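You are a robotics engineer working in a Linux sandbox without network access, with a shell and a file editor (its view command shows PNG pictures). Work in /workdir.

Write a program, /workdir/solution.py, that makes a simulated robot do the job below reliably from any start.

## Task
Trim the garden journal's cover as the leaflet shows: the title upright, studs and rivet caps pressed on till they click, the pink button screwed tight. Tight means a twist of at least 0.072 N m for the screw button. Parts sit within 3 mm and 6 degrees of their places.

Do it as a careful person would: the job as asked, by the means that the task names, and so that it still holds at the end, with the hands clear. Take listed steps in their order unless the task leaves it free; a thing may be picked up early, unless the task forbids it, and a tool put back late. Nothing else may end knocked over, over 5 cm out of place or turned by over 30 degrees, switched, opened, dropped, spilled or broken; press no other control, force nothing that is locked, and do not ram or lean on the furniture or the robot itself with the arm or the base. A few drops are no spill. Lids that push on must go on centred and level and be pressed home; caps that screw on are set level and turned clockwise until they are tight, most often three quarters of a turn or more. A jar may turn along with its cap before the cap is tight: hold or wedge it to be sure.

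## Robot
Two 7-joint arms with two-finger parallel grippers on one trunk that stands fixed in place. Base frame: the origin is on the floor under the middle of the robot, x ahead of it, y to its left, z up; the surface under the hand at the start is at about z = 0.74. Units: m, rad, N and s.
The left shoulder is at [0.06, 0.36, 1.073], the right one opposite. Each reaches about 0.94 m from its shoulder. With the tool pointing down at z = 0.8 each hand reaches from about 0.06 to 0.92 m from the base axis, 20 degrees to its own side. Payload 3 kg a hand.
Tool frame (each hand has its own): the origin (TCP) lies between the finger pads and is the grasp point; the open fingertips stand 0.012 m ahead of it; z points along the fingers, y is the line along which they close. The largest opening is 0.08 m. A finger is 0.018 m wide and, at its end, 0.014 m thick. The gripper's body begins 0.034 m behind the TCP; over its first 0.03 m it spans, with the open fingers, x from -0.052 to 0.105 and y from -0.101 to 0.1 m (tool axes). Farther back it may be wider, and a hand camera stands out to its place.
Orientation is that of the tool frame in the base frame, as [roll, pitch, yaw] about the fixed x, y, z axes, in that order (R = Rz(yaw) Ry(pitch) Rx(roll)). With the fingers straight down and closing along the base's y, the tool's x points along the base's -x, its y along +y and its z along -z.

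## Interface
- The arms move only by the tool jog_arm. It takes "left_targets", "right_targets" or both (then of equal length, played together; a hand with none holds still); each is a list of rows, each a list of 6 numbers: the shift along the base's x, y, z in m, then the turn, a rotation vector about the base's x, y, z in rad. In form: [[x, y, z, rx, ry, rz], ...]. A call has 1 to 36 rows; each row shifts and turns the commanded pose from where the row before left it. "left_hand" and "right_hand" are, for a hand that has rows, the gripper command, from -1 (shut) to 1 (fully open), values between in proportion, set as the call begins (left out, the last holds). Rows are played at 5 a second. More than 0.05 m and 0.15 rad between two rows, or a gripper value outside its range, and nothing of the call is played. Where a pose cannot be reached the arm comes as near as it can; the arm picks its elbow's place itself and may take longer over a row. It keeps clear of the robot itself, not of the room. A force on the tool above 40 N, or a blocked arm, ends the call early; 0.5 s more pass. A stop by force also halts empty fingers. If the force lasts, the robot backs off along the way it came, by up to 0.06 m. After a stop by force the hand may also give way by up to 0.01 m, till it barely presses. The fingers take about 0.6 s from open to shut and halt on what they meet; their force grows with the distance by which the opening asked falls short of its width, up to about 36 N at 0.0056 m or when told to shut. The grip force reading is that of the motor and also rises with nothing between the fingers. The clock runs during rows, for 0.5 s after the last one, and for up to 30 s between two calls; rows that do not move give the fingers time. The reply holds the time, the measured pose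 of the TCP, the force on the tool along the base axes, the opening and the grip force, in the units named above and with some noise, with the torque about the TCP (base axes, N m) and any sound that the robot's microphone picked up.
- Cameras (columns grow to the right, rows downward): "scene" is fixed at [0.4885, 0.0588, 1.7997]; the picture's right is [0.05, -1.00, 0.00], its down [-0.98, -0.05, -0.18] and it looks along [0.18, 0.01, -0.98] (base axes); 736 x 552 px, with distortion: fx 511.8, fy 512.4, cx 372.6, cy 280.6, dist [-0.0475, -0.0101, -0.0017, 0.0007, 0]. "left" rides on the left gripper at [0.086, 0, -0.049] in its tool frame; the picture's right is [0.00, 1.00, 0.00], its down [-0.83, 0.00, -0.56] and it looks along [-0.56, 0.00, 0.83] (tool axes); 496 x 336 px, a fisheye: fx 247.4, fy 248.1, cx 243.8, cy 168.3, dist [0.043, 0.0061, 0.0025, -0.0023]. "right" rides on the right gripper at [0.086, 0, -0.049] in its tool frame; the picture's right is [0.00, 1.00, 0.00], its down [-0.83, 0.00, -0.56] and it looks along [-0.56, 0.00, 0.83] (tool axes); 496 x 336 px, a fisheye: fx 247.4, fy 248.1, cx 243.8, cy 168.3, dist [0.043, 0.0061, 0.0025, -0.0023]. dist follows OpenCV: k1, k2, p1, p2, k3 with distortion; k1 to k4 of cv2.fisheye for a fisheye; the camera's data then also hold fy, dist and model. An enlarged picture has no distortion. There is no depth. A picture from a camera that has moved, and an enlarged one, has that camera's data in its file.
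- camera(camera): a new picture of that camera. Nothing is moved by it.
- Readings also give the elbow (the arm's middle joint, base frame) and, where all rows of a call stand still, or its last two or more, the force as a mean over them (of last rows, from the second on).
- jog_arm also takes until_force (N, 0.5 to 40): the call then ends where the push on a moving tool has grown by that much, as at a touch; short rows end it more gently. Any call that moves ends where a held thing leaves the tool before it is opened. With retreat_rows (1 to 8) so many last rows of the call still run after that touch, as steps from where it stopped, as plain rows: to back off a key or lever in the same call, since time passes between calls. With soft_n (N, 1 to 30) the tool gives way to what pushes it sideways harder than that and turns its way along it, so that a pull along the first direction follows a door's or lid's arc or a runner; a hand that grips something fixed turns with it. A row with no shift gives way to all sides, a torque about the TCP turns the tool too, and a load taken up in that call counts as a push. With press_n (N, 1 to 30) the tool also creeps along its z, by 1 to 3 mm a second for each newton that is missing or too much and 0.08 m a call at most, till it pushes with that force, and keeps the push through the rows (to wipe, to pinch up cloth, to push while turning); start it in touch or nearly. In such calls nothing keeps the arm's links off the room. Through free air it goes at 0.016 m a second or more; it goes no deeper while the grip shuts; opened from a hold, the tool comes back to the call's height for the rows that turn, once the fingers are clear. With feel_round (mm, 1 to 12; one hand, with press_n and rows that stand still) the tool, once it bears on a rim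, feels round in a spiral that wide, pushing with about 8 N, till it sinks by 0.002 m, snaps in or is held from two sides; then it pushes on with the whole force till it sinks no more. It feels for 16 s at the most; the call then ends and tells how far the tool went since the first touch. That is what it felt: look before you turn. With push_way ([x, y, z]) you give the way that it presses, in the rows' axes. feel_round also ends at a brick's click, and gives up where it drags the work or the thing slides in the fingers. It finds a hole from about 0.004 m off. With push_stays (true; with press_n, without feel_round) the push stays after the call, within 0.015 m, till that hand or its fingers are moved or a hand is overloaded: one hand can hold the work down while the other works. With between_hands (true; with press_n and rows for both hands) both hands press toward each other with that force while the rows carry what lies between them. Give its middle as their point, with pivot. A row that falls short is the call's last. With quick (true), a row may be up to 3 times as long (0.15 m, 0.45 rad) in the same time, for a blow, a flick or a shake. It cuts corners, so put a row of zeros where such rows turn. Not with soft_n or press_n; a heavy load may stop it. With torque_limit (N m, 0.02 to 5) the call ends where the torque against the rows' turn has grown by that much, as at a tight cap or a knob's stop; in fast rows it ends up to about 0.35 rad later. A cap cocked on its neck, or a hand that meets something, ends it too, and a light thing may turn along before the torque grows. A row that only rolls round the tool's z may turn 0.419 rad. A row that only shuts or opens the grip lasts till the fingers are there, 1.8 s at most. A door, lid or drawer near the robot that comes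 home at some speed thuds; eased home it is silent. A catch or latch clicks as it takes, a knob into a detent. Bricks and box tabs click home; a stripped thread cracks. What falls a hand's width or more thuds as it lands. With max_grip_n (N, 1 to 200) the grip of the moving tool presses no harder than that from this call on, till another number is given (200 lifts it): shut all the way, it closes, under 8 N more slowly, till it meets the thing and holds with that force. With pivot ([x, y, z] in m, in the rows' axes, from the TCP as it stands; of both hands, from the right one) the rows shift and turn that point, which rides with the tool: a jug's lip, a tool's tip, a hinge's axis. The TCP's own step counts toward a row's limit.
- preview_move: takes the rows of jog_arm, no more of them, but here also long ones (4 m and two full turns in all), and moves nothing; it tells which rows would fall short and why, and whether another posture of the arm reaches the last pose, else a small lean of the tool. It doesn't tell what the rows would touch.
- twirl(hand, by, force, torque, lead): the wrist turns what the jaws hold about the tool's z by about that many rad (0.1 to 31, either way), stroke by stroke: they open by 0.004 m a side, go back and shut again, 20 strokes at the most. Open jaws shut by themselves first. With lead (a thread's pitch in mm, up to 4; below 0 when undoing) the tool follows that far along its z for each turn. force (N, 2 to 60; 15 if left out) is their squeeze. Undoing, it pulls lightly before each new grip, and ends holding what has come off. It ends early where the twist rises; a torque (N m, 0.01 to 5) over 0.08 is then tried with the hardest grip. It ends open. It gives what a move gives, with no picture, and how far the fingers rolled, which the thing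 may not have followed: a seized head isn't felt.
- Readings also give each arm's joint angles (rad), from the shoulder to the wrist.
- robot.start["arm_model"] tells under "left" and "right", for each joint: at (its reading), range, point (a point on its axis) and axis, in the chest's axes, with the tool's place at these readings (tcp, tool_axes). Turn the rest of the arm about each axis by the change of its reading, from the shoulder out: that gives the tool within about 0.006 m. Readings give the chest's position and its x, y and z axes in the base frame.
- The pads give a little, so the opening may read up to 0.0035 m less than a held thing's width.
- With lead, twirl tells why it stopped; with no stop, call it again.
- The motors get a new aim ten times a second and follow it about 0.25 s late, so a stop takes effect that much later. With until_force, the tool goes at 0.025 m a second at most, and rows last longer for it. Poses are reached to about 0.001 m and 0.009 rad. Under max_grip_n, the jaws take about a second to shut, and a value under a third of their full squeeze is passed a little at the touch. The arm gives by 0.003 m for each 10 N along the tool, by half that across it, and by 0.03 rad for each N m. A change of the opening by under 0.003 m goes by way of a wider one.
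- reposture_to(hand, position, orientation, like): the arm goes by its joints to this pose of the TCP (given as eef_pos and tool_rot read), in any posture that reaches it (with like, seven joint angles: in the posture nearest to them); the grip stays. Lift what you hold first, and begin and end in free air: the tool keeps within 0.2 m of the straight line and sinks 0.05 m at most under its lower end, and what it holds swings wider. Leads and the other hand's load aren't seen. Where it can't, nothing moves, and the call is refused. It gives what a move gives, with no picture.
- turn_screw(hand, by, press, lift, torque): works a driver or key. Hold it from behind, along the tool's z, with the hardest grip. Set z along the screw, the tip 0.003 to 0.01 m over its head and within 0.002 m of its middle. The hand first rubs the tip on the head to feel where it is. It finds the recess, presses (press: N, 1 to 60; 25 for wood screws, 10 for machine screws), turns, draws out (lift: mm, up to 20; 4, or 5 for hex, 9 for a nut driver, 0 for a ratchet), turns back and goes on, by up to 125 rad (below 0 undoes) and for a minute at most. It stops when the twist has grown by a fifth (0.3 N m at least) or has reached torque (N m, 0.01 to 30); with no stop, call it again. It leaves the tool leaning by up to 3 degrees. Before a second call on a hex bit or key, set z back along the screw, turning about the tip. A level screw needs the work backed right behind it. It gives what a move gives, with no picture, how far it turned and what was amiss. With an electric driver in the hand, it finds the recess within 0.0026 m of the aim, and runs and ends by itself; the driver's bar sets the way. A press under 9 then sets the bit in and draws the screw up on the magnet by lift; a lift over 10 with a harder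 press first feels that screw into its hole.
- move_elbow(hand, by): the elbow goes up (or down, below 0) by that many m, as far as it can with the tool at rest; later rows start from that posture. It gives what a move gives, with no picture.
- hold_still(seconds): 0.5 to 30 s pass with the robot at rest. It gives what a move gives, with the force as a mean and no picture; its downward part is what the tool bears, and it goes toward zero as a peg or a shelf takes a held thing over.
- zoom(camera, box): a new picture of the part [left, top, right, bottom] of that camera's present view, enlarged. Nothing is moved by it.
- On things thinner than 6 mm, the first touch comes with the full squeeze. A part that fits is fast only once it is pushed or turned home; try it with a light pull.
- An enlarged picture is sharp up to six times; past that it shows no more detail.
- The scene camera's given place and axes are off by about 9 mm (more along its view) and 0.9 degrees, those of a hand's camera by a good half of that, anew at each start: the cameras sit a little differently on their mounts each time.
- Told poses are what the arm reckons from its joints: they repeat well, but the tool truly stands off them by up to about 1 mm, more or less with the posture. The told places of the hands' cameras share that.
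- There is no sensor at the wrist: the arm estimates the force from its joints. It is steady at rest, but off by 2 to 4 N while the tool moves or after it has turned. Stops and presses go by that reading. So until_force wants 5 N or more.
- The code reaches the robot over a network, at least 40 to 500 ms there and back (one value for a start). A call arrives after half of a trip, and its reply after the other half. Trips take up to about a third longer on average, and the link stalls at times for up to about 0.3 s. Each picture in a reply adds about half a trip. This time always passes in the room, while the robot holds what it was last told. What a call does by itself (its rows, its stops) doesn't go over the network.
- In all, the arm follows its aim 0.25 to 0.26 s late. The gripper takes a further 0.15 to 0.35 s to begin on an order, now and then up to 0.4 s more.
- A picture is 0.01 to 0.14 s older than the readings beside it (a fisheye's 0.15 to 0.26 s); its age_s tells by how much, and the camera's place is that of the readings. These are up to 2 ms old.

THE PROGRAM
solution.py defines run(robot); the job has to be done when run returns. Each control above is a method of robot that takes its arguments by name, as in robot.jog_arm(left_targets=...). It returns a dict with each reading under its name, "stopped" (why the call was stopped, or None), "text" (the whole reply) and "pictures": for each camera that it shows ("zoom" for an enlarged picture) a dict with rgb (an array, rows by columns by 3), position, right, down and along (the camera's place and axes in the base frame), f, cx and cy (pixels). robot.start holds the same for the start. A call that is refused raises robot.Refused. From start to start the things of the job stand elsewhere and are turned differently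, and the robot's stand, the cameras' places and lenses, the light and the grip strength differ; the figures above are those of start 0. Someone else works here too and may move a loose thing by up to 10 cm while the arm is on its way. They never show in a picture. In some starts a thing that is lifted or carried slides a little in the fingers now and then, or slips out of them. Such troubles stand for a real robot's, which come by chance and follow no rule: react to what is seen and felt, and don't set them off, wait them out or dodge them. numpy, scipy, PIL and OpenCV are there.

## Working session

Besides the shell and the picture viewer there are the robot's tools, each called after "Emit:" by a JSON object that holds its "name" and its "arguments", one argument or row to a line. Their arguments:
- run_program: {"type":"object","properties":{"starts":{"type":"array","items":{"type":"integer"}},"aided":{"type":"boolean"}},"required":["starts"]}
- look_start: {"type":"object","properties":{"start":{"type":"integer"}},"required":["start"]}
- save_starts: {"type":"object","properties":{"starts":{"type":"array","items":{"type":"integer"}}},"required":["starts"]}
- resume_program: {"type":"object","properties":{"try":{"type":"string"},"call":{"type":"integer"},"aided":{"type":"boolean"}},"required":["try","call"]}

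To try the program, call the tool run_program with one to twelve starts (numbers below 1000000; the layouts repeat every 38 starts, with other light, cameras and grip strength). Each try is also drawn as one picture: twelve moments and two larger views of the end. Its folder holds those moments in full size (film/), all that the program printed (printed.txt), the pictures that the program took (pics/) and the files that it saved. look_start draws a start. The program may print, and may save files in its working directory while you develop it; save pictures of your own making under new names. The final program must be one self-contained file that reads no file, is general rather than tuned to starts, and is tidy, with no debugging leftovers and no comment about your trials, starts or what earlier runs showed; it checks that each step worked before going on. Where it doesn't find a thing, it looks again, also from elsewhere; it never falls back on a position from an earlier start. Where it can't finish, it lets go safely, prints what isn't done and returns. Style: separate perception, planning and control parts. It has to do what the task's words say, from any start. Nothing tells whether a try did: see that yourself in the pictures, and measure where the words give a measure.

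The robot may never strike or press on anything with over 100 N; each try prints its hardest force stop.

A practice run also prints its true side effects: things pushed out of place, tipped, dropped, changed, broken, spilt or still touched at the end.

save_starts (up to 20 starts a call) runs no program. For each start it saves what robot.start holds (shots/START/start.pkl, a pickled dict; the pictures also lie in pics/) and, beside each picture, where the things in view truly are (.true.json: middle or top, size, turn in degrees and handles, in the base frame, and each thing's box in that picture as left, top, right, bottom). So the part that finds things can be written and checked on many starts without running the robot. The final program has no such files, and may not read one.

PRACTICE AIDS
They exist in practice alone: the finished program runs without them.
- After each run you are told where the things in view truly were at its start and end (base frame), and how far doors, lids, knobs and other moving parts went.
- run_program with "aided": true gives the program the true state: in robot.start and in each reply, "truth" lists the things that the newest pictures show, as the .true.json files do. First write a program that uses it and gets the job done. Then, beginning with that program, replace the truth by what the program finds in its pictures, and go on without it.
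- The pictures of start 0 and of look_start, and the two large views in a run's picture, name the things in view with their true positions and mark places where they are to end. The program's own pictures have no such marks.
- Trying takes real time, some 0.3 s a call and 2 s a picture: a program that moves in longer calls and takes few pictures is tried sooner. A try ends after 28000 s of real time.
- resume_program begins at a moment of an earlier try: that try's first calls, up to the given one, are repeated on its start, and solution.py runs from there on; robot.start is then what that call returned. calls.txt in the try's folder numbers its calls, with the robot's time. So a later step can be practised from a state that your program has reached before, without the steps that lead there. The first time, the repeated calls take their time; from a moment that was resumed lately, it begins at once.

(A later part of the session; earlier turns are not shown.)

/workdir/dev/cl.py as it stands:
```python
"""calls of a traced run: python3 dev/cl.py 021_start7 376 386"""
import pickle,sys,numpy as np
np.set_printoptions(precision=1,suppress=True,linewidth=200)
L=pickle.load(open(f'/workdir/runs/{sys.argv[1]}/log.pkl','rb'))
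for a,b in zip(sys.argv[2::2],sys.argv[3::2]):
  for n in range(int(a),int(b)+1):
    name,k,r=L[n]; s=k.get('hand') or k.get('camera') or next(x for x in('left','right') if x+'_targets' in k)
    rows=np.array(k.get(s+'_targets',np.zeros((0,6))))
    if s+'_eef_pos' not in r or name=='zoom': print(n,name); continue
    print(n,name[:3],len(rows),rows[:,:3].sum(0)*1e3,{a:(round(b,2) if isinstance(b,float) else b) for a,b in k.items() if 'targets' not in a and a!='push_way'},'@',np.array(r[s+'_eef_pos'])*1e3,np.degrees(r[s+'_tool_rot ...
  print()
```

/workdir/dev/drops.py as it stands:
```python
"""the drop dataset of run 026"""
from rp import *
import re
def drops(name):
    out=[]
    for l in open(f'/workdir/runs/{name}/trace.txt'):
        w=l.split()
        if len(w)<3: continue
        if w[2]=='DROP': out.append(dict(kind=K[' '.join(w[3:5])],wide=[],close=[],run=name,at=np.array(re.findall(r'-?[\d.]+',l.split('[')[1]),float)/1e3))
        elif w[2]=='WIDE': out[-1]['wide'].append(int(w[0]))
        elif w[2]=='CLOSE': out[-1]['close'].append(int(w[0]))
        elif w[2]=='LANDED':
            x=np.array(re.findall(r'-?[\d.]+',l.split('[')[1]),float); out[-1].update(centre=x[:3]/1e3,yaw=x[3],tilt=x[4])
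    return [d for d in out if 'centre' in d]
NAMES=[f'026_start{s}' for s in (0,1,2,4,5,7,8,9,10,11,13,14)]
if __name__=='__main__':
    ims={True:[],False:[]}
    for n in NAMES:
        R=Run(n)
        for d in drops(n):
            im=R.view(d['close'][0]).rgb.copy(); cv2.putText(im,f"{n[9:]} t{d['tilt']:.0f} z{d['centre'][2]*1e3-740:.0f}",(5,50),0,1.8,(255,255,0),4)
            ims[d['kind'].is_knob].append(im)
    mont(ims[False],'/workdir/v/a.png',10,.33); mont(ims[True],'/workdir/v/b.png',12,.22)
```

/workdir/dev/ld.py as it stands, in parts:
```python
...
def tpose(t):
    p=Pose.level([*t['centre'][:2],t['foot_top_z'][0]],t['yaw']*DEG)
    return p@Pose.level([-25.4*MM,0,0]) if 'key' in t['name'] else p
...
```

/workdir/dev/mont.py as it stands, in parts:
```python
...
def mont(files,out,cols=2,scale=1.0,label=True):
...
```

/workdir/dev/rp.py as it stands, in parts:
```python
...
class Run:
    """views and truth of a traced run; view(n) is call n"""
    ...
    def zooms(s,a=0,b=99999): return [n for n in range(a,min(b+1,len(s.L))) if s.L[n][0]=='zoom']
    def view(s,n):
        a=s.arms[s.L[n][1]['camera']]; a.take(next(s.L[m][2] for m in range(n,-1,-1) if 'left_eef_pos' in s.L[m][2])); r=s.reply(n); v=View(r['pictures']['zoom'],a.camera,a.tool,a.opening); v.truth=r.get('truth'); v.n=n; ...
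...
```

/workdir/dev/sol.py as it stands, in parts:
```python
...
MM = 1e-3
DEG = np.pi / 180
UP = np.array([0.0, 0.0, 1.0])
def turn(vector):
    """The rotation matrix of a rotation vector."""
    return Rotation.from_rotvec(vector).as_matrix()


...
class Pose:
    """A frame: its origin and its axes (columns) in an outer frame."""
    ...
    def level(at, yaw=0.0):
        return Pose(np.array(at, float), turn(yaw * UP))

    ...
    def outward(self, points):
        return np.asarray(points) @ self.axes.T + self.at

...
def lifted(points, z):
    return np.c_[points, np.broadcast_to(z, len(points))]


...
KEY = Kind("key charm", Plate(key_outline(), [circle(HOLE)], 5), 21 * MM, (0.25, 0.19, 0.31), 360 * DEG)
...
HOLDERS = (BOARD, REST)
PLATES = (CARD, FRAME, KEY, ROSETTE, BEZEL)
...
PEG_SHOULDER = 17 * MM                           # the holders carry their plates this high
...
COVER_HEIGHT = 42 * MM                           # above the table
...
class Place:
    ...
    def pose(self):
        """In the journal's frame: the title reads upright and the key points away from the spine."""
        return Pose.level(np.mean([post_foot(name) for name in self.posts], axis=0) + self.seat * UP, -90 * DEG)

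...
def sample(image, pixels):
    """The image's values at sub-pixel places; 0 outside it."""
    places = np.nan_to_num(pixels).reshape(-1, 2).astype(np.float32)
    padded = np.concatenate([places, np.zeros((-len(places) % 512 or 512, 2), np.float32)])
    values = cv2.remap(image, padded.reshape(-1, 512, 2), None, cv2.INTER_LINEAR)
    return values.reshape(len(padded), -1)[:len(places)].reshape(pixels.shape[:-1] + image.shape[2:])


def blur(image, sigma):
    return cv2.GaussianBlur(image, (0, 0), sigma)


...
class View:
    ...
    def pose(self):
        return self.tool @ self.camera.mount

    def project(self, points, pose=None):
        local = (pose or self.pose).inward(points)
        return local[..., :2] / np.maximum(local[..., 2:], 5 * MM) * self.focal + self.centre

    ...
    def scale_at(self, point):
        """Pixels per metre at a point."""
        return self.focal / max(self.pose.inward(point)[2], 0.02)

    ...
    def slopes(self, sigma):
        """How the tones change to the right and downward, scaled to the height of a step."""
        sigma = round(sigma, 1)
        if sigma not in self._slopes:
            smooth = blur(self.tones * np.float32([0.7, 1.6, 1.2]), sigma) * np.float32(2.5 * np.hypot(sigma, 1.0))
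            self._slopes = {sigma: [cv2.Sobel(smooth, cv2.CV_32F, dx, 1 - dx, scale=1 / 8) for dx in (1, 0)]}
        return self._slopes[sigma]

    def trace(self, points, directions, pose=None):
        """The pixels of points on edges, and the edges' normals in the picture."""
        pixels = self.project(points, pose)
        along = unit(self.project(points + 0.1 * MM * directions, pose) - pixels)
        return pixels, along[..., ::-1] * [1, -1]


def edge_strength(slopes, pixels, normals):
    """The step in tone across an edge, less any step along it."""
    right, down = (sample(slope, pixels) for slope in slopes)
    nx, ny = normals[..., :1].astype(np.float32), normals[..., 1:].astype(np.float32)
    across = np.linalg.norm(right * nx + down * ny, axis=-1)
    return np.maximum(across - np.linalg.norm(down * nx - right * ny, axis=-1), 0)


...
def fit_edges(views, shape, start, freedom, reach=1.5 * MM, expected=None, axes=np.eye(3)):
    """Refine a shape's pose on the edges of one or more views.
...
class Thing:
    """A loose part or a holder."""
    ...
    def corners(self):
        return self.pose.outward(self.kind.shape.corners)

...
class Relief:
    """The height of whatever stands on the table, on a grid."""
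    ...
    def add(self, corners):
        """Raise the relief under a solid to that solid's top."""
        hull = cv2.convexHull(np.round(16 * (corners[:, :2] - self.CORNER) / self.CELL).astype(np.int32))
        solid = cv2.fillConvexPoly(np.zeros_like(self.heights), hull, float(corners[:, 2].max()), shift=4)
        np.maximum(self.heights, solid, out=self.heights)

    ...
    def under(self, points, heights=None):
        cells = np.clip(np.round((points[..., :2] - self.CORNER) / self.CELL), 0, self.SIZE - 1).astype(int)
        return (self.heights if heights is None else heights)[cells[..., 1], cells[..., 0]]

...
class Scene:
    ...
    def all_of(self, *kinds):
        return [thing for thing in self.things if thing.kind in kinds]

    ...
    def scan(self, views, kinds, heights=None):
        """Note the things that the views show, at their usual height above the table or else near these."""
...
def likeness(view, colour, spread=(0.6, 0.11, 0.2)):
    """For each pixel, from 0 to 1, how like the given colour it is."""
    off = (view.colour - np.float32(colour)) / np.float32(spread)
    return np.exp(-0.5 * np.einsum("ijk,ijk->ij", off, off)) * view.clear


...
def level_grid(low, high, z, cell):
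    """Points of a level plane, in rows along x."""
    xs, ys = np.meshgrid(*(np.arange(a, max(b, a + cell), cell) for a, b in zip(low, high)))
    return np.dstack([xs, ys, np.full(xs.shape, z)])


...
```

View /workdir/v/a.png

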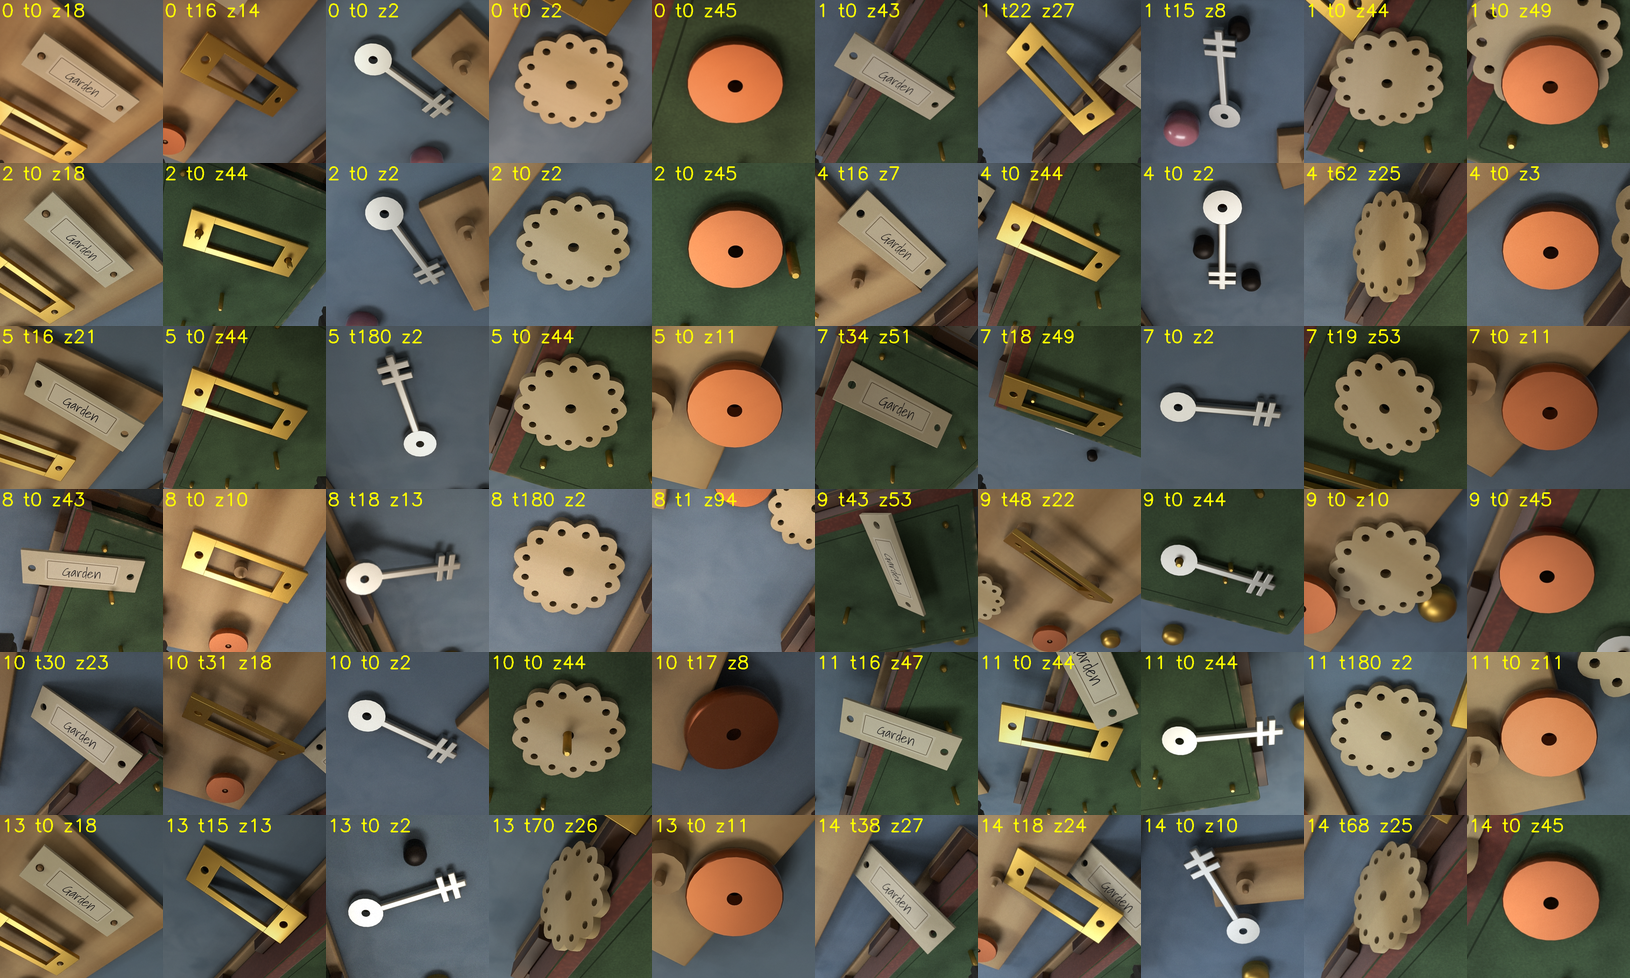

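View /workdir/v/b.png

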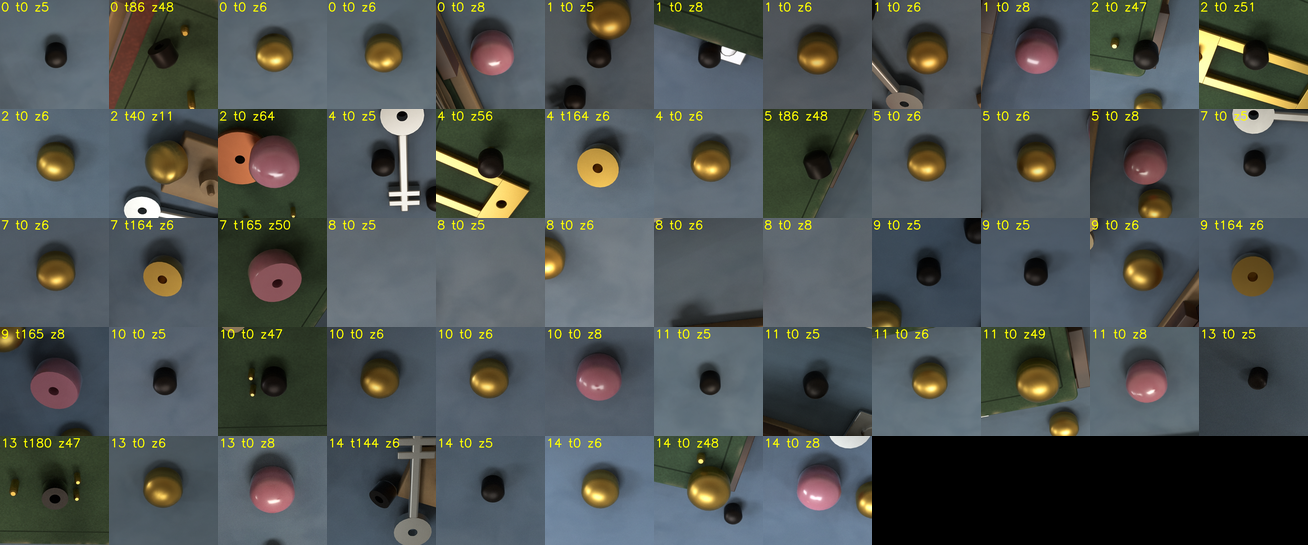

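```bash
cd /workdir/dev && cat > u2.py <<'EOF'
from drops import *
ims=[]
for n in ('026_start1','026_start7'):
    R=Run(n); T={t['name']:t for v in R.zooms(0,34) for t in (R.L[v][2].get('truth') or [])}
    D=drops(n)
    for nm,idx,sz in (('peg board',4,(.11,.11)),('charm rest',2,(.055,.055))):
      t=T[nm]; P=Pose.level([*t['centre'][:2],.74],t['yaw']*DEG); print(t)
      for w in D[idx]['wide']:
        v=R.view(w); g=level_grid(-np.array(sz),sz,.017,sz[0]/200)[:400,:400]
        im=sample(v.rgb,v.project(P.outward(g)))[::-1].copy()
        for k in range(-100,101,10):
            u=int(200+k/1e3/sz[0]*200); cv2.line(im,(u,0),(u,6+6*(k%50==0)),(255,0,0)); cv2.line(im,(0,u),(6+6*(k%50==0),u),(255,0,0))
        ims.append(im)
mont(ims,'/workdir/v/a.png',4,1)
EOF
python3 u2.py
```

```text
{'name': 'peg board', 'centre': [0.602, 0.392, 0.751], 'size': [0.16, 0.205, 0.022], 'yaw': -103.0, 'tilt': 0, 'foot_top_z': [0.74, 0.762]}
{'name': 'charm rest', 'centre': [0.655, -0.092, 0.751], 'size': [0.09, 0.036, 0.022], 'yaw': -74.0, 'tilt': 0, 'foot_top_z': [0.74, 0.762]}
{'name': 'peg board', 'centre': [0.722, 0.373, 0.751], 'size': [0.16, 0.205, 0.022], 'yaw': -91.0, 'tilt': 0, 'foot_top_z': [0.74, 0.762]}
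{'name': 'charm rest', 'centre': [0.768, -0.014, 0.751], 'size': [0.09, 0.036, 0.022], 'yaw': -91.0, 'tilt': 0, 'foot_top_z': [0.74, 0.762]}
```

View /workdir/v/a.png

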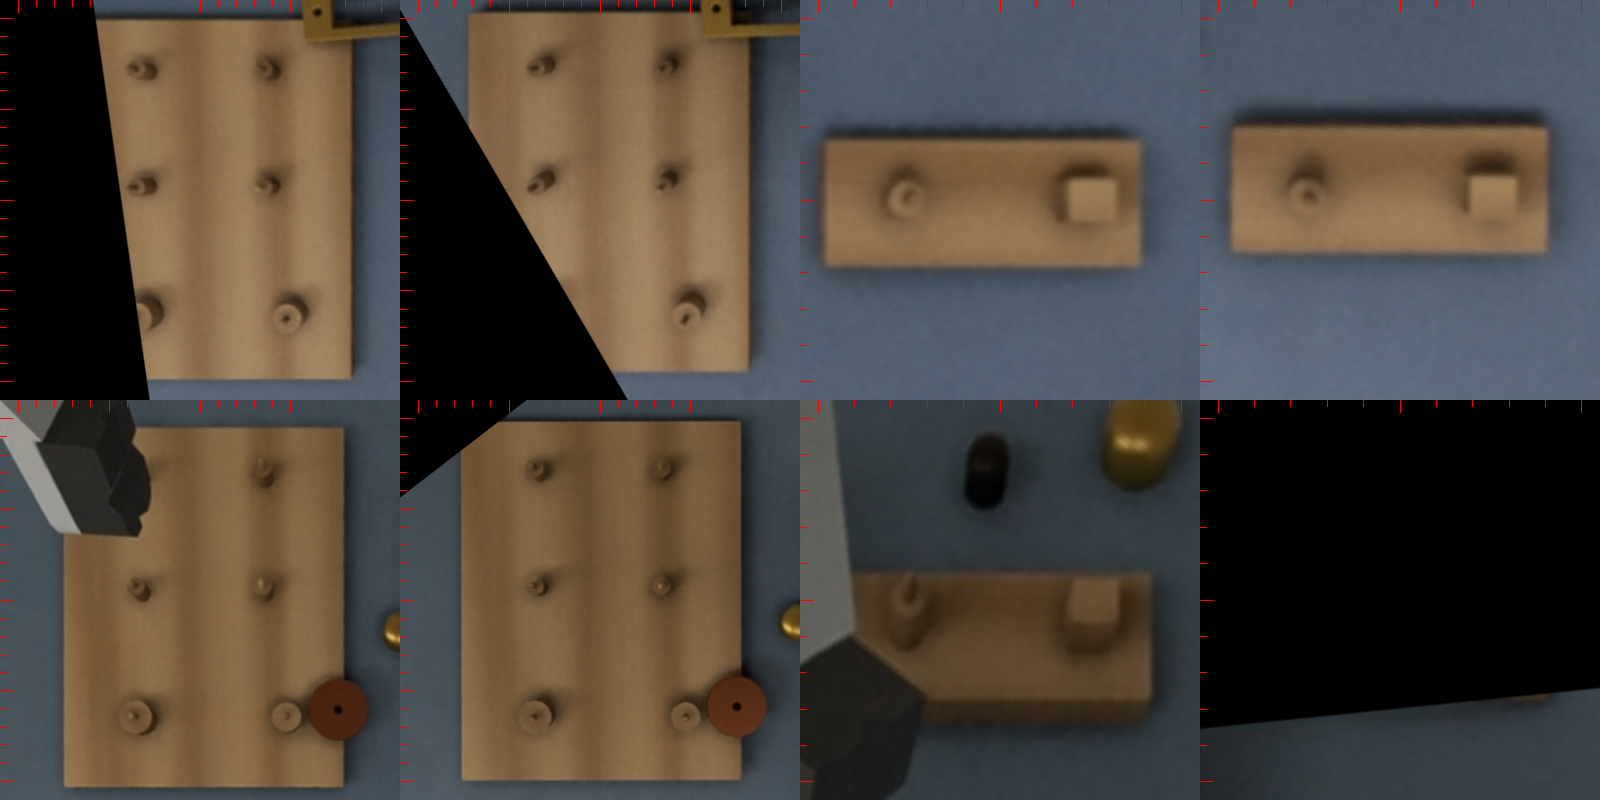

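```bash
cd /workdir/dev && grep -n "holes" ../src/*.py; cat > u3.py <<'EOF'
from drops import *
def locate(views, kind, middles, weights, count=6000, rounds=14, seed=0):
    rng = np.random.default_rng(seed)
    shape = kind.shape
    some = np.linspace(0, len(shape.rim) - 1, 60).astype(int)
    centre = (shape.corners.min(axis=0) + shape.corners.max(axis=0)) / 2
    rim, ways = lifted(shape.rim[some], shape.height) - centre, shape.directions[some]
    inner = rim + 1.5 * MM * np.cross(UP, ways)
    levers = np.sqrt(np.sum(rim.var(axis=0)) - rim.var(axis=0))
    charts = [np.sqrt(likeness(view, kind.colour, SPREAD)) for view in views]
    at = rng.choice(middles, count, p=weights / weights.sum())
    axes = turn(rng.normal(0, 25 * DEG, (count, 3)) * [1, 1, 0]) @ turn(rng.uniform(-np.pi, np.pi, (count, 1)) * UP)
    for step in np.geomspace(4 * MM, 0.4 * MM, rounds):
        points, directions, inside = (np.einsum("nij,pj->npi", axes, local) for local in (rim, ways, inner))
        scores = 0
        for view, chart in zip(views, charts):
            sigma = max(0.8, BL * step * view.scale_at(at.mean(axis=0)))
            strength = edge_strength(view.slopes(sigma), *view.trace(points + at[:, None], directions))
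            scores += np.mean(strength / (strength + 0.15) * sample(blur(chart, sigma), view.project(inside + at[:, None])), axis=1)
        best = np.repeat(np.argsort(-scores)[:100], 15)
        sizes = step * np.tile(np.linspace(0, 1, 15), 100)[:, None]
        at = at[best] + sizes * rng.normal(size=(len(best), 3))
        axes = axes[best] @ turn(sizes * rng.normal(size=(len(best), 3)) / levers)
    start = Pose(at[0] - axes[0] @ centre, axes[0])
    return fit_edges(views, shape, start, [3 * MM] * 3 + [10 * DEG] * 3), scores.max() / len(views)
SPREAD=(.9,.13,.25); BL=.6
def err(fit,d):
    k=d['kind']; m=fit.pose.outward(k.middle+[.0254*(k is KEY),0,0]); t=min(d['tilt'],180-d['tilt'])
    return np.linalg.norm(m-d['centre'])*1e3, min(fit.pose.tilt/DEG,180-fit.pose.tilt/DEG)-t
if __name__=='__main__':
  bad=[0,0]
  for n in NAMES:
    R=Run(n); known={t['name']:Thing(K[t['name']],tpose(t)) for v in R.zooms(0,34) for t in (R.L[v][2].get('truth') or []) if K.get(t['name']) in PLATES}
    for d in drops(n):
        k=d['kind']
        if k.is_knob or d['centre'][2]>.82: continue
        known[k.name]=Thing(k,Pose.level(d['centre']-k.middle,d['yaw']*DEG)@Pose.level([-.0254*(k is KEY),0,0]))
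        t=time.time()
        views=[R.view(w) for w in d['wide']]
        relief=R.scene.relief([]); P=level_grid(d['at'][:2]-.12,d['at'][:2]+.12,0,3*MM).reshape(-1,3)
        others=Relief(0); [others.add(o.corners) for o in known.values() if o.kind is not k]
        P=P[(others.under(P)==0)&(relief.under(P)<.81)]
        P=np.concatenate([lifted(P[:,:2],relief.under(P)+h*MM) for h in (2,10,18,26)])
        w=np.prod([sample(blur(likeness(v,k.colour,SPREAD),.3*k.width*v.scale_at(P[0])),v.project(P)) for v in views],axis=0).astype(float)
        f1,s1=locate(views,k,P,w); e1=err(f1,d); t=time.time()-t
        views=[R.view(w) for w in d['close']]
        P=d['centre']+[.004,-.004,.005]+np.random.default_rng(1).normal(0,8*MM,(3000,3))
        f2,s2=locate(views,k,P,np.ones(len(P))); e2=err(f2,d)
        b=[e[0]>3.5 or abs(e[1])>6 for e in (e1,e2)]; bad=np.add(bad,b)
        if any(b) or min(f1.support,f2.support)<.65: print(n[9:],k.name,d['tilt'],'wide %.1f %.0f sup %.2f sc %.2f'%(*e1,f1.support,s1),'| close %.1f %.0f sup %.2f sc %.2f'%(*e2,f2.support,s2),'%.1fs'%t,flush=True)
  print(bad)
EOF
time python3 u3.py
```

```text
../src/10_model.py:177:    holes: tuple = (0.0,)     # the places of its holes along x
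../src/22_journal.py:49:    patches = ndimage.binary_fill_holes(brass > 0.22) & ~ndimage.binary_opening(green & (brass < 0.15), iterations=3)
0 key charm 0.0 wide 1.0 0 sup 0.86 sc 0.66 | close 0.2 1 sup 0.63 sc 0.67 1.1s
0 copper bezel 0.0 wide 2.3 7 sup 0.66 sc 0.77 | close 0.9 0 sup 0.95 sc 0.73 1.5s
1 key charm 15.0 wide 1.3 -6 sup 0.90 sc 0.66 | close 0.8 -1 sup 0.56 sc 0.63 1.7s
2 key charm 0.0 wide 122.3 63 sup 0.50 sc 0.53 | close 0.3 1 sup 0.57 sc 0.67 1.3s
4 key charm 0.0 wide 77.1 72 sup 0.69 sc 0.58 | close 0.8 0 sup 0.63 sc 0.63 1.8s
4 lace rosette 62.0 wide 62.4 28 sup 0.22 sc 0.48 | close 0.4 -0 sup 0.80 sc 0.67 1.4s
5 key charm 180.0 wide 125.6 75 sup 0.46 sc 0.57 | close 0.4 1 sup 0.69 sc 0.63 1.8s
7 title card 34.0 wide 2.1 -7 sup 0.81 sc 0.79 | close 0.6 0 sup 0.91 sc 0.77 1.6s
8 key charm 18.0 wide 144.6 52 sup 0.60 sc 0.59 | close 0.9 1 sup 0.62 sc 0.64 1.4s
9 label frame 48.0 wide 2.3 -6 sup 0.64 sc 0.61 | close 1.1 0 sup 0.81 sc 0.57 1.5s
10 key charm 0.0 wide 1.9 1 sup 0.89 sc 0.65 | close 1.7 1 sup 0.63 sc 0.64 1.6s
10 copper bezel 17.0 wide 4.1 -13 sup 0.91 sc 0.73 | close 2.0 0 sup 0.80 sc 0.63 1.5s
13 key charm 0.0 wide 1.4 1 sup 0.96 sc 0.66 | close 0.9 2 sup 0.60 sc 0.61 1.6s
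13 lace rosette 70.0 wide 116.4 -1 sup 0.81 sc 0.52 | close 0.4 -1 sup 0.90 sc 0.62 1.6s
14 key charm 0.0 wide 1.4 11 sup 0.83 sc 0.59 | close 0.8 2 sup 0.63 sc 0.64 1.5s
14 lace rosette 68.0 wide 53.4 17 sup 0.50 sc 0.59 | close 0.6 -0 sup 0.81 sc 0.58 1.6s
14 copper bezel 0.0 wide 1.4 5 sup 0.64 sc 0.78 | close 0.6 0 sup 0.92 sc 0.73 1.3s
[11  0]
real	4m2.860s
user	3m55.785s
sys	0m7.450s
```

```bash
cd /workdir/dev && cat > u4.py <<'EOF'
from drops import *
def locate(views, kind, middle, spread, seed=0):
    rng = np.random.default_rng(seed)
    shape = kind.shape
    some = np.linspace(0, len(shape.rim) - 1, 60).astype(int)
    centre = (shape.corners.min(axis=0) + shape.corners.max(axis=0)) / 2
    rim, ways = lifted(shape.rim[some], shape.height) - centre, shape.directions[some]
    levers = np.sqrt(np.sum(rim.var(axis=0)) - rim.var(axis=0))
    charts = [np.sqrt(likeness(view, kind.colour, SPREAD)) for view in views]
    at = rng.normal(middle, spread, (5000, 3))
    axes = turn(rng.normal(0, 35 * DEG, at.shape) * [1, 1, 0]) @ turn(rng.uniform(-np.pi, np.pi, at.shape) * UP)
    for step in np.geomspace(4 * MM, 0.4 * MM, 14):
        points, directions, inward = (local @ axes.mT for local in (rim, ways, 1.5*MM*np.cross(UP, ways)))
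        points += at[:, None]
        scores = 0
        for view, chart in zip(views, charts):
            sigma = max(0.8, 0.6 * step * view.scale_at(middle))
            strength = edge_strength(view.slopes(sigma), *view.trace(points, directions))
            inside,outside=(sample(blur(chart, sigma), view.project(points+s*inward)) for s in (1,-1))
            scores += np.mean(strength / (strength + 0.15) * (inside-OUT*outside), axis=1)
        best = np.repeat(np.argsort(-scores)[:80], 12)
        sizes = step * np.tile(np.linspace(0, 1, 12), 80)[:, None]
        at = at[best] + sizes * rng.normal(size=(len(best), 3))
        axes = axes[best] @ turn(sizes * rng.normal(size=(len(best), 3)) / levers)
    start = Pose(at[0] - axes[0] @ centre, axes[0])
    return fit_edges(views, shape, start, [3 * MM] * 3 + [10 * DEG] * 3), scores.max() / len(views)
SPREAD=(.9,.13,.25); OUT=float(sys.argv[1])
from u3 import err
for n in NAMES:
    R=Run(n); known={t['name']:Thing(K[t['name']],tpose(t)) for v in R.zooms(0,34) for t in (R.L[v][2].get('truth') or []) if K.get(t['name']) in PLATES}
    hold={t['name']:Thing(K[t['name']],Pose.level([*t['centre'][:2],.74],(t['yaw']+90*('board' in t['name']))*DEG)) for v in R.zooms(0,34) for t in (R.L[v][2].get('truth') or []) if K.get(t['name']) in HOLDERS}
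    for d in drops(n):
        k=d['kind']
        if k.is_knob or d['centre'][2]>.82: continue
        known[k.name]=Thing(k,Pose.level(d['centre']-k.middle,d['yaw']*DEG)@Pose.level([-.0254*(k is KEY),0,0]))
        t=time.time()
        views=[R.view(w) for w in d['wide']]
        sc=R.scene; sc.things=list(hold.values()); sc.scan(views,[k],(0, PEG_SHOULDER - 4 * MM, COVER_HEIGHT + 4 * MM))
        if sc.all_of(k):
            e=err(sc.all_of(k)[0],d)
            if e[0]>12: print(n[9:],k.name,d['tilt'],'spot off',e)
            continue
        relief=R.scene.relief([]); P=level_grid(d['at'][:2]-.12,d['at'][:2]+.12,0,3*MM).reshape(-1,3)
        others=Relief(0); [others.add(o.corners) for o in known.values() if o.kind is not k]
        P=P[(others.under(P,others.wide)==0)&(relief.under(P)<.81)]
        P=np.concatenate([lifted(P[:,:2],relief.under(P)+h*MM) for h in (2,10,18,26)])
        w=np.prod([sample(blur(likeness(v,k.colour,SPREAD),.2*k.width*v.scale_at(P[0])),v.project(P)) for v in views],axis=0).astype(float)
        print(n[9:],k.name,d['tilt'],end=': ')
        for _ in range(6):
            p=P[w.argmax()]; w[np.linalg.norm((P-p)[:,:2],axis=1)<.035]=0
            f,s=locate(views,k,p,10*MM); print('[%.0f>%.0f sup %.2f sc %.2f]'%(np.linalg.norm(p-d['centre'])*1e3,err(f,d)[0],f.support,s),end=' ')
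        print('%.0fs'%(time.time()-t),flush=True)
EOF
python3 u4.py 0 > /tmp/a.txt 2>&1 & python3 u4.py 0.5 > /tmp/b.txt 2>&1; wait; cat /tmp/a.txt /tmp/b.txt
```

```text
1 label frame 22.0 spot off (np.float64(24.702033908126946), np.float64(-22.0))
4 lace rosette 62.0: [133>143 sup 0.19 sc 0.24] [106>109 sup 0.53 sc 0.50] [9>2 sup 0.84 sc 0.54] [67>92 sup 0.55 sc 0.46] [75>56 sup 0.61 sc 0.48] [101>101 sup 0.54 sc 0.46] 5s
9 label frame 48.0: [35>37 sup 0.60 sc 0.55] [34>29 sup 0.46 sc 0.52] [13>2 sup 0.63 sc 0.62] [119>134 sup 0.33 sc 0.21] [77>47 sup 0.24 sc 0.16] [36>36 sup 0.58 sc 0.56] 6s
10 title card 30.0 spot off (np.float64(21.541910835376324), np.float64(-29.99999879258173))
13 lace rosette 70.0: [5>29 sup 0.41 sc 0.39] [140>137 sup 0.80 sc 0.53] [123>118 sup 0.83 sc 0.52] [121>115 sup 0.82 sc 0.50] [47>40 sup 0.75 sc 0.44] [130>124 sup 0.81 sc 0.45] 6s
14 title card 38.0: [19>1 sup 0.66 sc 0.74] [32>1 sup 0.72 sc 0.73] [181>169 sup 0.53 sc 0.43] [120>119 sup 0.62 sc 0.30] [156>168 sup 0.53 sc 0.45] [91>102 sup 0.50 sc 0.52] 10s
14 label frame 18.0 spot off (np.float64(21.83684086013619), np.float64(-18.0))
14 lace rosette 68.0: [7>26 sup 0.32 sc 0.41] [124>154 sup 0.44 sc 0.44] [103>99 sup 0.29 sc 0.24] [65>56 sup 0.50 sc 0.59] [130>120 sup 0.43 sc 0.23] [117>84 sup 0.47 sc 0.25] 6s
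1 label frame 22.0 spot off (np.float64(24.702033908126946), np.float64(-22.0))
4 lace rosette 62.0: [133>144 sup 0.19 sc 0.12] [106>106 sup 0.53 sc 0.25] [9>2 sup 0.85 sc 0.36] [67>75 sup 0.52 sc 0.23] [75>86 sup 0.21 sc 0.25] [101>100 sup 0.58 sc 0.23] 5s
9 label frame 48.0: [35>7 sup 0.59 sc 0.33] [34>12 sup 0.43 sc 0.28] [13>2 sup 0.64 sc 0.40] [119>125 sup 0.32 sc 0.15] [77>84 sup 0.34 sc 0.11] [36>2 sup 0.65 sc 0.39] 6s
10 title card 30.0 spot off (np.float64(21.541910835376324), np.float64(-29.99999879258173))
13 lace rosette 70.0: [5>2 sup 0.81 sc 0.30] [140>137 sup 0.80 sc 0.27] [123>118 sup 0.81 sc 0.26] [121>111 sup 0.82 sc 0.24] [47>40 sup 0.77 sc 0.22] [130>125 sup 0.81 sc 0.23] 6s
14 title card 38.0: [19>1 sup 0.62 sc 0.52] [32>1 sup 0.68 sc 0.52] [181>169 sup 0.53 sc 0.24] [120>122 sup 0.41 sc 0.20] [156>167 sup 0.61 sc 0.24] [91>96 sup 0.50 sc 0.26] 9s
14 label frame 18.0 spot off (np.float64(21.83684086013619), np.float64(-18.0))
14 lace rosette 68.0: [7>24 sup 0.42 sc 0.21] [124>142 sup 0.44 sc 0.22] [103>98 sup 0.26 sc 0.12] [65>49 sup 0.51 sc 0.29] [130>131 sup 0.44 sc 0.11] [117>127 sup 0.41 sc 0.11] 5s
```

```bash
cd /workdir && python3 dev/cl.py 025_start79 162 171 497 503 | cut -c1-210; sed -n '/^48[0-9] /,/^556 /p' runs/025_start79/trace.txt | grep -v "use\|journal" | cut -c1-150; grep -n -B8 -A6 SETBACK runs/025_start78/trace.txt | cut -c1-150
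```

```text
162 jog 10 [7. 1. 0.] {'right_hand': 1.0} @ [423.6  -6.3 838.9] [-180.    -0.1  -49.8] F [-0.1, 1.3, -0.1] o 80.0 
163 zoom
164 jog 21 [ -43. -524.  184.] {} @ [ 379.9 -530.4 1022.4] [179.8   0.4 179.9] F [-1.1, -0.3, -0.3] o 80.0 
165 jog 21 [  33. -567. -185.] {'left_hand': 0.05} @ [412.8 -37.5 837.4] [178.4 -49.5  81.5] F [0.7, -1.9, 0.6] o 41.9 
166 jog 7 [  0.   0. -62.] {} @ [413.3 -37.2 774.7] [178.2 -50.   81.7] F [0.3, -1.3, 0.0] o 41.9 
167 jog 3 [-1.  0.  1.] {} @ [412.2 -37.6 776. ] [178.4 -49.6  81.6] F [0.5, -1.6, -0.4] o 41.9 
168 jog 10 [  0.   0. -19.] {'until_force': 7.0} @ [412.5 -37.7 757.2] [178.4 -49.6  81.6] F [0.6, 0.2, 0.3] o 41.9 
169 jog 4 [0. 0. 0.] {'left_hand': -1.0} @ [412.5 -37.9 758. ] [178.4 -49.6  81.6] F [0.0, 0.5, 1.3] o 0.0 
170 jog 4 [0. 0. 0.] {'left_hand': 0.05} @ [412.2 -38.  758.4] [178.5 -49.6  81.5] F [0.8, 0.5, 4.2] o 41.6 
171 jog 9 [ 0.  0. 79.] {} @ [412.4 -37.8 836. ] [178.3 -49.5  81.7] F [0.4, -0.3, 0.4] o 41.9 

497 jog 3 [0. 1. 1.] {} @ [420.5   0.6 771. ] [179.8   0.2  99.2] F [-1.3, 1.2, 0.8] o 46.0 
498 jog 3 [ 0. -1. -1.] {} @ [420.   -0.4 769.8] [179.8   0.2  99.2] F [-1.1, 1.0, 0.9] o 46.0 
499 jog 11 [  0.   0. -21.] {'until_force': 7.0} @ [420.2  -0.1 751.7] [179.9   0.2  99.2] F [1.6, -1.5, 0.0] o 46.0 stopped in row 10 (left hand): the force on the tool changed by as muc
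500 jog 5 [ 0.  0. -3.] {'until_force': 7.0} @ [420.2  -0.1 751.7] [179.9   0.2  99.2] F [-0.2, -0.4, -0.3] o 46.0 stopped in row 4 (left hand): the force on the tool changed by as much
501 jog 4 [0. 0. 0.] {'left_hand': -1.0} @ [420.4  -0.2 751.8] [179.9   0.2  99.2] F [-0.5, -0.1, -0.6] o 0.0 
502 jog 4 [0. 0. 0.] {'left_hand': 0.15} @ [420.4  -0.2 751.8] [179.9   0.2  99.2] F [-0.5, -0.2, -0.5] o 45.5 
503 jog 9 [ 0.  0. 86.] {} @ [420.   -0.6 837.8] [179.8   0.2  99.2] F [-1.6, 1.0, -1.1] o 45.5 

481  1380   measure_in_hand   -> P[-3.3 -0.1  9.7] y179.9 t174.1  
483  1384   feel_to [left 0.7978]  -> 1.61e-05 @[787.9  98.6 797.8] F[-1.2, 1.2, 0.4] 
489  1392   measure   -> <card P[788.8  95.5 781. ] y-90.3 t0.3 s0.91>  
489  1392 > examine [<frame P[420.2  -0.1 740.7] y100.0 t0.0 s1.00> -1.396]
494  1400   measure   -> <frame P[420.2  -0.1 739.4] y99.4 t0.1 s0.84>  
494  1400 > pick [<grip c2.8 P[420.2  -0.1 751.9] y99.4 t179.9 o46>]
499  1411       ! stopped in row 10 (left hand): the force on the tool changed by as much as was asked; the commanded pose now lies on the row's lin
500  1412       ! stopped in row 4 (left hand): the force on the tool changed by as much as was asked; the commanded pose now lies on the row's line
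500  1412   feel_to [left 0.7489 0.005]  -> 0.002815 @[420.2  -0.1 751.7] F[-0.2, -0.4, -0.3] 
503  1418 SETBACK the part did not come up with the fingers
505  1421   feel_to [left 0.8377 0.005]  -> 0 @[420.1  -0.6 837.7] F[0.2, -0.5, -0.1] 
506  1421 > search [label frame]
508  1425 > examine [<frame P[361.3 -60.3 739.3] y103.5 t0.0 s0.44> -1.336]
513  1434   measure   -> <frame P[360.8 -61.2 739.2] y103.6 t0.8 s0.86>  
513  1434 > pick [<grip c3.5 P[360.7 -61.2 751.9] y103.6 t179.2 o46>]
516  1442       ! stopped in row 10 (left hand): the force on the tool changed by as much as was asked; the commanded pose now lies on the row's lin
517  1444       ! stopped in row 5 (left hand): the force on the tool changed by as much as was asked; the commanded pose now lies on the row's line
517  1444   feel_to [left 0.7489 0.005]  -> 0.002755 @[360.5 -61.9 751.7] F[1.1, -0.5, 0.2] 
519  1447   feel_to [left 0.7657 0.004]  -> 0.0001 @[360.5 -61.1 765.6] F[-0.4, 0.8, -0.7] 
519  1447 > line_up [label frame (label, spine side and label, open side) <grip c0.2 P[789.   94.9 796.9] y89.4 t179.6 o42>]
525  1456   measure_in_hand   -> P[ 1.3  0.  12.1] y-0.3 t179.5  
528  1461   feel_to [left 0.7963]  -> 0.0009454 @[788.5  94.4 797.2] F[1.0, 0.4, -0.8] 
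534  1468   measure   -> <frame P[788.6  95.6 784.2] y-90.4 t0.9 s0.67>  
535  1474 > examine [<charm P[ 754.6 -159.8  757.7] y-91.4 t0.0 s0.62> 1.546]
540  1483   measure   -> <charm P[ 755.2 -159.   756.9] y-90.8 t0.7 s0.68>  
540  1483 > pick [<grip c1.9 P[ 755.3 -159.1  764.9] y-90.8 t179.3 o35>]
545  1493   feel_to [right 0.7649 0.005]  -> 0.0005881 @[ 755.3 -158.   765.5] F[-0.6, -0.4, 2.1] 
547  1497   feel_to [right 0.7795 0.004]  -> 0.0001 @[ 755.5 -158.   779.4] F[-0.2, 1.0, -1.2] 
547  1497 > line_up [key charm (key) <grip c1.9 P[677.1 121.4 795.5] y-89.6 t179.5 o31>]
548  1499       ! right hand out of reach, approached as far as the arm can: row 7 (row 7: joint 1 at its end (1 is at the shoulder); short by 0.024
550  1500       ! right hand out of reach, approached as far as the arm can: row 1 (row 1: joint 1 at its end (1 is at the shoulder); short by 0.014
551  1501       ! right hand out of reach, approached as far as the arm can: row 1 (row 1: joint 1 at its end (1 is at the shoulder); short by 0.014
552  1502       ! right hand out of reach, approached as far as the arm can: row 1 (row 1: joint 1 at its end (1 is at the shoulder); short by 0.013
552  1502 SETBACK the arm does not reach the pose
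554  1504   feel_to [right 0.8385 0.005]  -> 4.629e-05 @[716.5 -24.4 838.5] F[-0.2, 0.1, 0.2] 
555  1504 > set_down []
558  1513   feel_to [right 0.7532 0.005]  -> 0.0003463 @[419.9   0.8 752.9] F[-1.1, 1.2, 0.9] 
561  1522 > examine [<charm P[420.1  -0.2 740.5] y-80.1 t0.0 s1.00> -1.398]
566  1532   measure   -> <charm P[420.9   0.2 739.8] y-81.5 t0.8 s0.77>  
566  1532 > pick [<grip c1.3 P[420.9   0.1 752. ] y98.5 t179.2 o35>]
569  1540   feel_to [left 0.752 0.005]  -> 2.483e-05 @[420.6  -0.1 752. ] F[0.2, -1.8, 2.5] 
571  1544   feel_to [left 0.7661 0.004]  -> 0.0003 @[421.    0.  765.8] F[-1.0, 0.8, -1.3] 
571  1544 > line_up [key charm (key) <grip c0.1 P[676.8 120.5 793.9] y89.4 t179.9 o31>]
577  1551   measure_in_hand   -> P[ 0.9  0.  12.1] y179.7 t179.6  
581  1558   feel_to [left 0.794]  -> 3.741e-05 @[676.5 119.5 794. ] F[-0.9, 0.9, 0.2] 
587  1566   measure   -> <charm P[677.  119.6 781.2] y-90.2 t0.9 s0.80>  
588  1572 > examine [<cap P[ 812.9 -115.9  740.5] y-0.0 t0.0 s0.64> 0.3484]
593  1582   measure   -> <cap P[ 813.7 -115.9  739.8] y-1.1 t3.4 s0.99>  
593  1582 > pick [<grip c1.6 P[ 813.  -116.   754.9] y-160.0 t175.0 o26>]
596  1592   feel_to [right 0.7549 0.005]  -> 0.0002722 @[ 813.  -116.3  754.6] F[0.0, 0.8, 0.8] 
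598  1596   feel_to [right 0.7685 0.004]  -> 0.0003 @[ 812.9 -116.3  768.2] F[-0.6, -1.2, -1.9] 
598  1596 > line_up [rivet cap (key) <grip c0.4 P[676.4 118.5 802.2] y-99.9 t175.0 o22>]
602  1601   measure_in_hand   -> P[ 0.3  0.  14.3] y-159.6 t175.9  
606  1607   feel_to [right 0.8019]  -> 0.0007681 @[677.  119.3 802.7] F[0.3, -0.6, 2.8] 
607  1609       ! heard: snap
607  1609   press [right 12]  -> None @[676.8 119.4 801.6] F[-4.7, -2.6, 12.7] 
610  1621 > examine [<cap P[ 686.  -105.4  740.5] y0.0 t0.0 s0.59> -1.396]
615  1630   measure   -> <cap P[ 685.1 -105.1  739.4] y0.1 t1.3 s1.00>  
615  1630 > pick [<grip c1.0 P[ 685.1 -105.2  753.7] y100.0 t180.0 o26>]
620  1643   feel_to [left 0.7537 0.005]  -> 0.0002474 @[ 684.1 -105.3  753.5] F[-1.0, 0.7, -0.4] 
622  1647   feel_to [left 0.7675 0.004]  -> 0.0001 @[ 684.3 -104.7  767.4] F[0.2, -0.9, 0.5] 
622  1647 > line_up [rivet cap (label, spine side) <grip c0.0 P[789.3 130.5 802.4] y119.7 t179.7 o22>]
626  1651   measure_in_hand   -> P[ 0.1  0.  13.5] y99.9 t178.0  
628  1655       ! stopped in row 8 (left hand): the force on the tool changed by as much as was asked; the commanded pose now lies on the row's line
629  1656   feel_to [left 0.8018]  -> 0.001855 @[789.5 130.4 803.7] F[-1.1, 1.0, 3.8] 
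630  1659       ! heard: snap
630  1659   press [left 12]  -> None @[789.5 130.6 802.6] F[-6.9, 2.5, 12.4] 
632  1663 > examine [<cap P[600.  -60.  739.4] y-0.1 t0.0 s0.67> -1.398]
638  1672   measure   -> <cap P[600.3 -59.9 739.3] y-0.1 t2.2 s0.99>  
638  1672 > pick [<grip c1.0 P[600.2 -59.2 754.4] y100.0 t175.0 o26>]
642  1683   feel_to [left 0.7544 0.005]  -> 0.0006781 @[600.5 -58.8 753.7] F[-1.1, -0.3, 0.4] 
644  1687   feel_to [left 0.7677 0.004]  -> 0.0002 @[600.9 -59.  767.9] F[-1.1, 1.3, -1.4] 
644  1687 > line_up [rivet cap (label, open side) <grip c0.0 P[788.   61.9 802.7] y119.9 t174.8 o22>]
648  1691   measure_in_hand   -> P[-0.  0. 15.] y100.2 t173.2  
650  1695   feel_to [left 0.8035]  -> 0.0001523 @[788.5  62.  803.7] F[-0.8, -0.4, 0.5] 
651  1697       ! heard: snap
651  1697   press [left 12]  -> None @[788.7  61.5 802.6] F[-5.9, 1.3, 12.3] 
653  1701 > examine [<rosette P[715.6 341.  757.7] y33.4 t0.0 s0.48> -0.9886]
659  1710   measure   -> <rosette P[716.1 341.1 756.8] y3.4 t0.2 s0.98>  
659  1710 > pick [<grip c1.1 P[716.1 341.1 764.3] y123.4 t179.8 o68>]
663  1719   feel_to [left 0.7643 0.005]  -> 0.0001094 @[716.9 340.7 764.2] F[-1.0, 0.4, 0.1] 
665  1722   feel_to [left 0.7782 0.004]  -> 0.0004 @[716.8 340.8 777.8] F[1.4, -1.1, 0.8] 
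665  1722 > line_up [lace rosette (screw) <grip c1.1 P[731.2  95.3 794.4] y149.3 t179.8 o64>]
670  1728   measure_in_hand   -> P[0.7 0.  7.5] y119.8 t179.3  
673  1734   feel_to [left 0.7949]  -> 0.0004266 @[731.2  95.2 795.3] F[-0.1, 1.2, 0.0] 
679  1742   measure   -> <rosette P[731.2  95.5 781.1] y-90.3 t0.5 s0.96>  
679  1742 > examine [<bezel P[720.7 259.2 757.7] y0.0 t0.0 s0.78> -0.8726]
684  1750   measure   -> <bezel P[721.7 258.2 756.3] y1.1 t0.7 s0.91>  
684  1750 > pick [<grip c0.9 P[721.8 258.1 764.7] y130.6 t179.3 o48>]
687  1759   feel_to [left 0.7647 0.005]  -> 1.293e-05 @[721.9 257.9 764.7] F[0.6, -0.4, 0.9] 
689  1762   feel_to [left 0.7787 0.004]  -> 0.0007 @[721.9 258.3 779.4] F[-0.1, 0.7, -0.6] 
689  1762 > line_up [copper bezel (screw) <grip c0.9 P[730.7  95.6 798.6] y109.7 t179.8 o44>]
694  1768   measure_in_hand   -> P[0.1 0.1 8.1] y168.4 t178.9  
698  1772   measure_in_hand   -> P[0.2 0.  8.1] y169.8 t178.9  
702  1778   feel_to [left 0.7991]  -> 0.0002076 @[730.8  94.8 799.3] F[-0.1, 0.4, 0.7] 
708  1786   measure   -> <bezel P[731.2  94.5 784.4] y-90.5 t0.3 s0.82>  
708  1786 > examine [<button P[882.4  43.  740.5] y-0.1 t0.0 s0.55> -0.3677]
713  1801   measure   -> <button P[882.6  43.2 738.8] y0.0 t3.8 s0.62>  
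713  1801 > pick [None]
713  1801 SETBACK no hand can grip the screw button
715  1806   feel_to [left 0.8823 0.005]  -> 0 @[727.  102.6 882.3] F[-0.1, 0.0, -0.1] 
716  1806 > examine [<button P[883.1  43.4 738.8] y0.0 t0.0 s0.62> -0.367]
721  1822   measure   -> <button P[882.6  43.2 739.1] y-0.4 t5.8 s0.76>  
721  1822 > pick [None]
721  1822 SETBACK no hand can grip the screw button
723  1827   feel_to [left 0.8799 0.005]  -> 0 @[726.6 103.9 879.9] F[-0.1, -0.2, -0.2] 
724  1827 > examine [<button P[883.4  43.2 739.1] y0.0 t0.0 s0.76> -0.367]
729  1843   measure   -> <button P[882.6  43.4 738.8] y-0.6 t5.3 s0.59>  
729  1843 > pick [None]
729  1843 SETBACK no hand can grip the screw button
731  1848   feel_to [left 0.8803 0.005]  -> 0 @[726.7 103.1 880.3] F[0.3, 0.0, -0.2] 
732  1848 > examine [<button P[883.3  43.4 738.8] y0.0 t0.0 s0.59> -0.3669]
737  1863   measure   -> <button P[882.5  43.2 739.4] y-0.4 t5.9 s0.61>  
737  1863 > pick [None]
737  1863 SETBACK no hand can grip the screw button
739  1868   feel_to [left 0.8799 0.005]  -> 0 @[727.  104.2 879.9] F[-0.2, -0.2, 0.0] 
740  1868 > examine [<button P[883.3  43.2 739.3] y0.0 t0.0 s0.61> -0.3672]
745  1884   measure   -> <button P[882.9  43.  738.4] y-0.0 t3.2 s0.72>  
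745  1884 > pick [None]
745  1884 SETBACK no hand can grip the screw button
747  1889   feel_to [left 0.8809 0.005]  -> 0 @[727.2 103.  880.9] F[0.0, -0.2, 0.3] 
748  1889 > examine [<button P[883.3  43.2 738.4] y0.0 t0.0 s0.72> -0.3671]
753  1904   measure   -> <button P[882.6  43.3 738.9] y-0.7 t5.6 s0.62>  
753  1904 > pick [None]
753  1904 SETBACK no hand can grip the screw button
755  1909   feel_to [left 0.8787 0.005]  -> 0 @[727.6 103.4 878.7] F[-0.3, -0.3, 0.1] 
756  1909 > examine [<button P[883.4  43.2 738.8] y0.0 t0.0 s0.62> -0.3671]
761  1924   measure   -> <button P[882.8  43.2 739.6] y-0.2 t5.4 s0.53>  
761  1924 > pick [None]
761  1924 SETBACK no hand can grip the screw button
763  1929   feel_to [left 0.8801 0.005]  -> 0.0001 @[728.2 102.9 880. ] F[-0.1, 0.2, 0.0] 
764  1929 > examine [<button P[882.2  43.7 740. ] y-0.1 t0.0 s0.40> -0.367]
769  1945   measure   -> <button P[882.7  43.1 739.1] y-0.0 t5.0 s0.59>  
769  1945 > pick [None]
769  1945 SETBACK no hand can grip the screw button
770  1952 cpu 409.982664479
180-333   957       ! heard: snap
181-333   957   press [left 12]  -> None @[606.2 150.6 796.4] F[-6.3, 1.8, 11.6] 
182-335   962 > use [left]
183-335   962 > examine [<stud P[529.5  11.5 740.8] y-0.0 t0.0 s0.67> -1.745]
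184-341   972   measure   -> <stud P[530.7  10.8 739.7] y-0.7 t1.8 s0.83>  
185-341   972 > pick [<grip c0.1 P[530.6  10.9 754. ] y80.0 t180.0 o34>]
186-341   972 > use [left]
187-344   982   feel_to [left 0.754 0.005]  -> 8.411e-06 @[530.6  10.9 754. ] F[-0.7, 1.6, 0.4] 
188:347   989 SETBACK the part did not come up with the fingers
189-349   992   feel_to [left 0.8388 0.005]  -> 3.101e-05 @[530.1  11.  838.8] F[-0.3, -0.5, 0.6] 
190-350   992 > use [left]
191-350   992 > examine [<stud P[529.7  73.9 740.8] y0.1 t0.0 s0.58> -0.348]
192-355  1003   measure   -> <stud P[529.6  73.4 739.7] y0.4 t2.5 s0.83>  
193-355  1003 > pick [<grip c0.1 P[529.3  73.4 754. ] y160.0 t180.0 o34>]
194-355  1003 > use [left]
```

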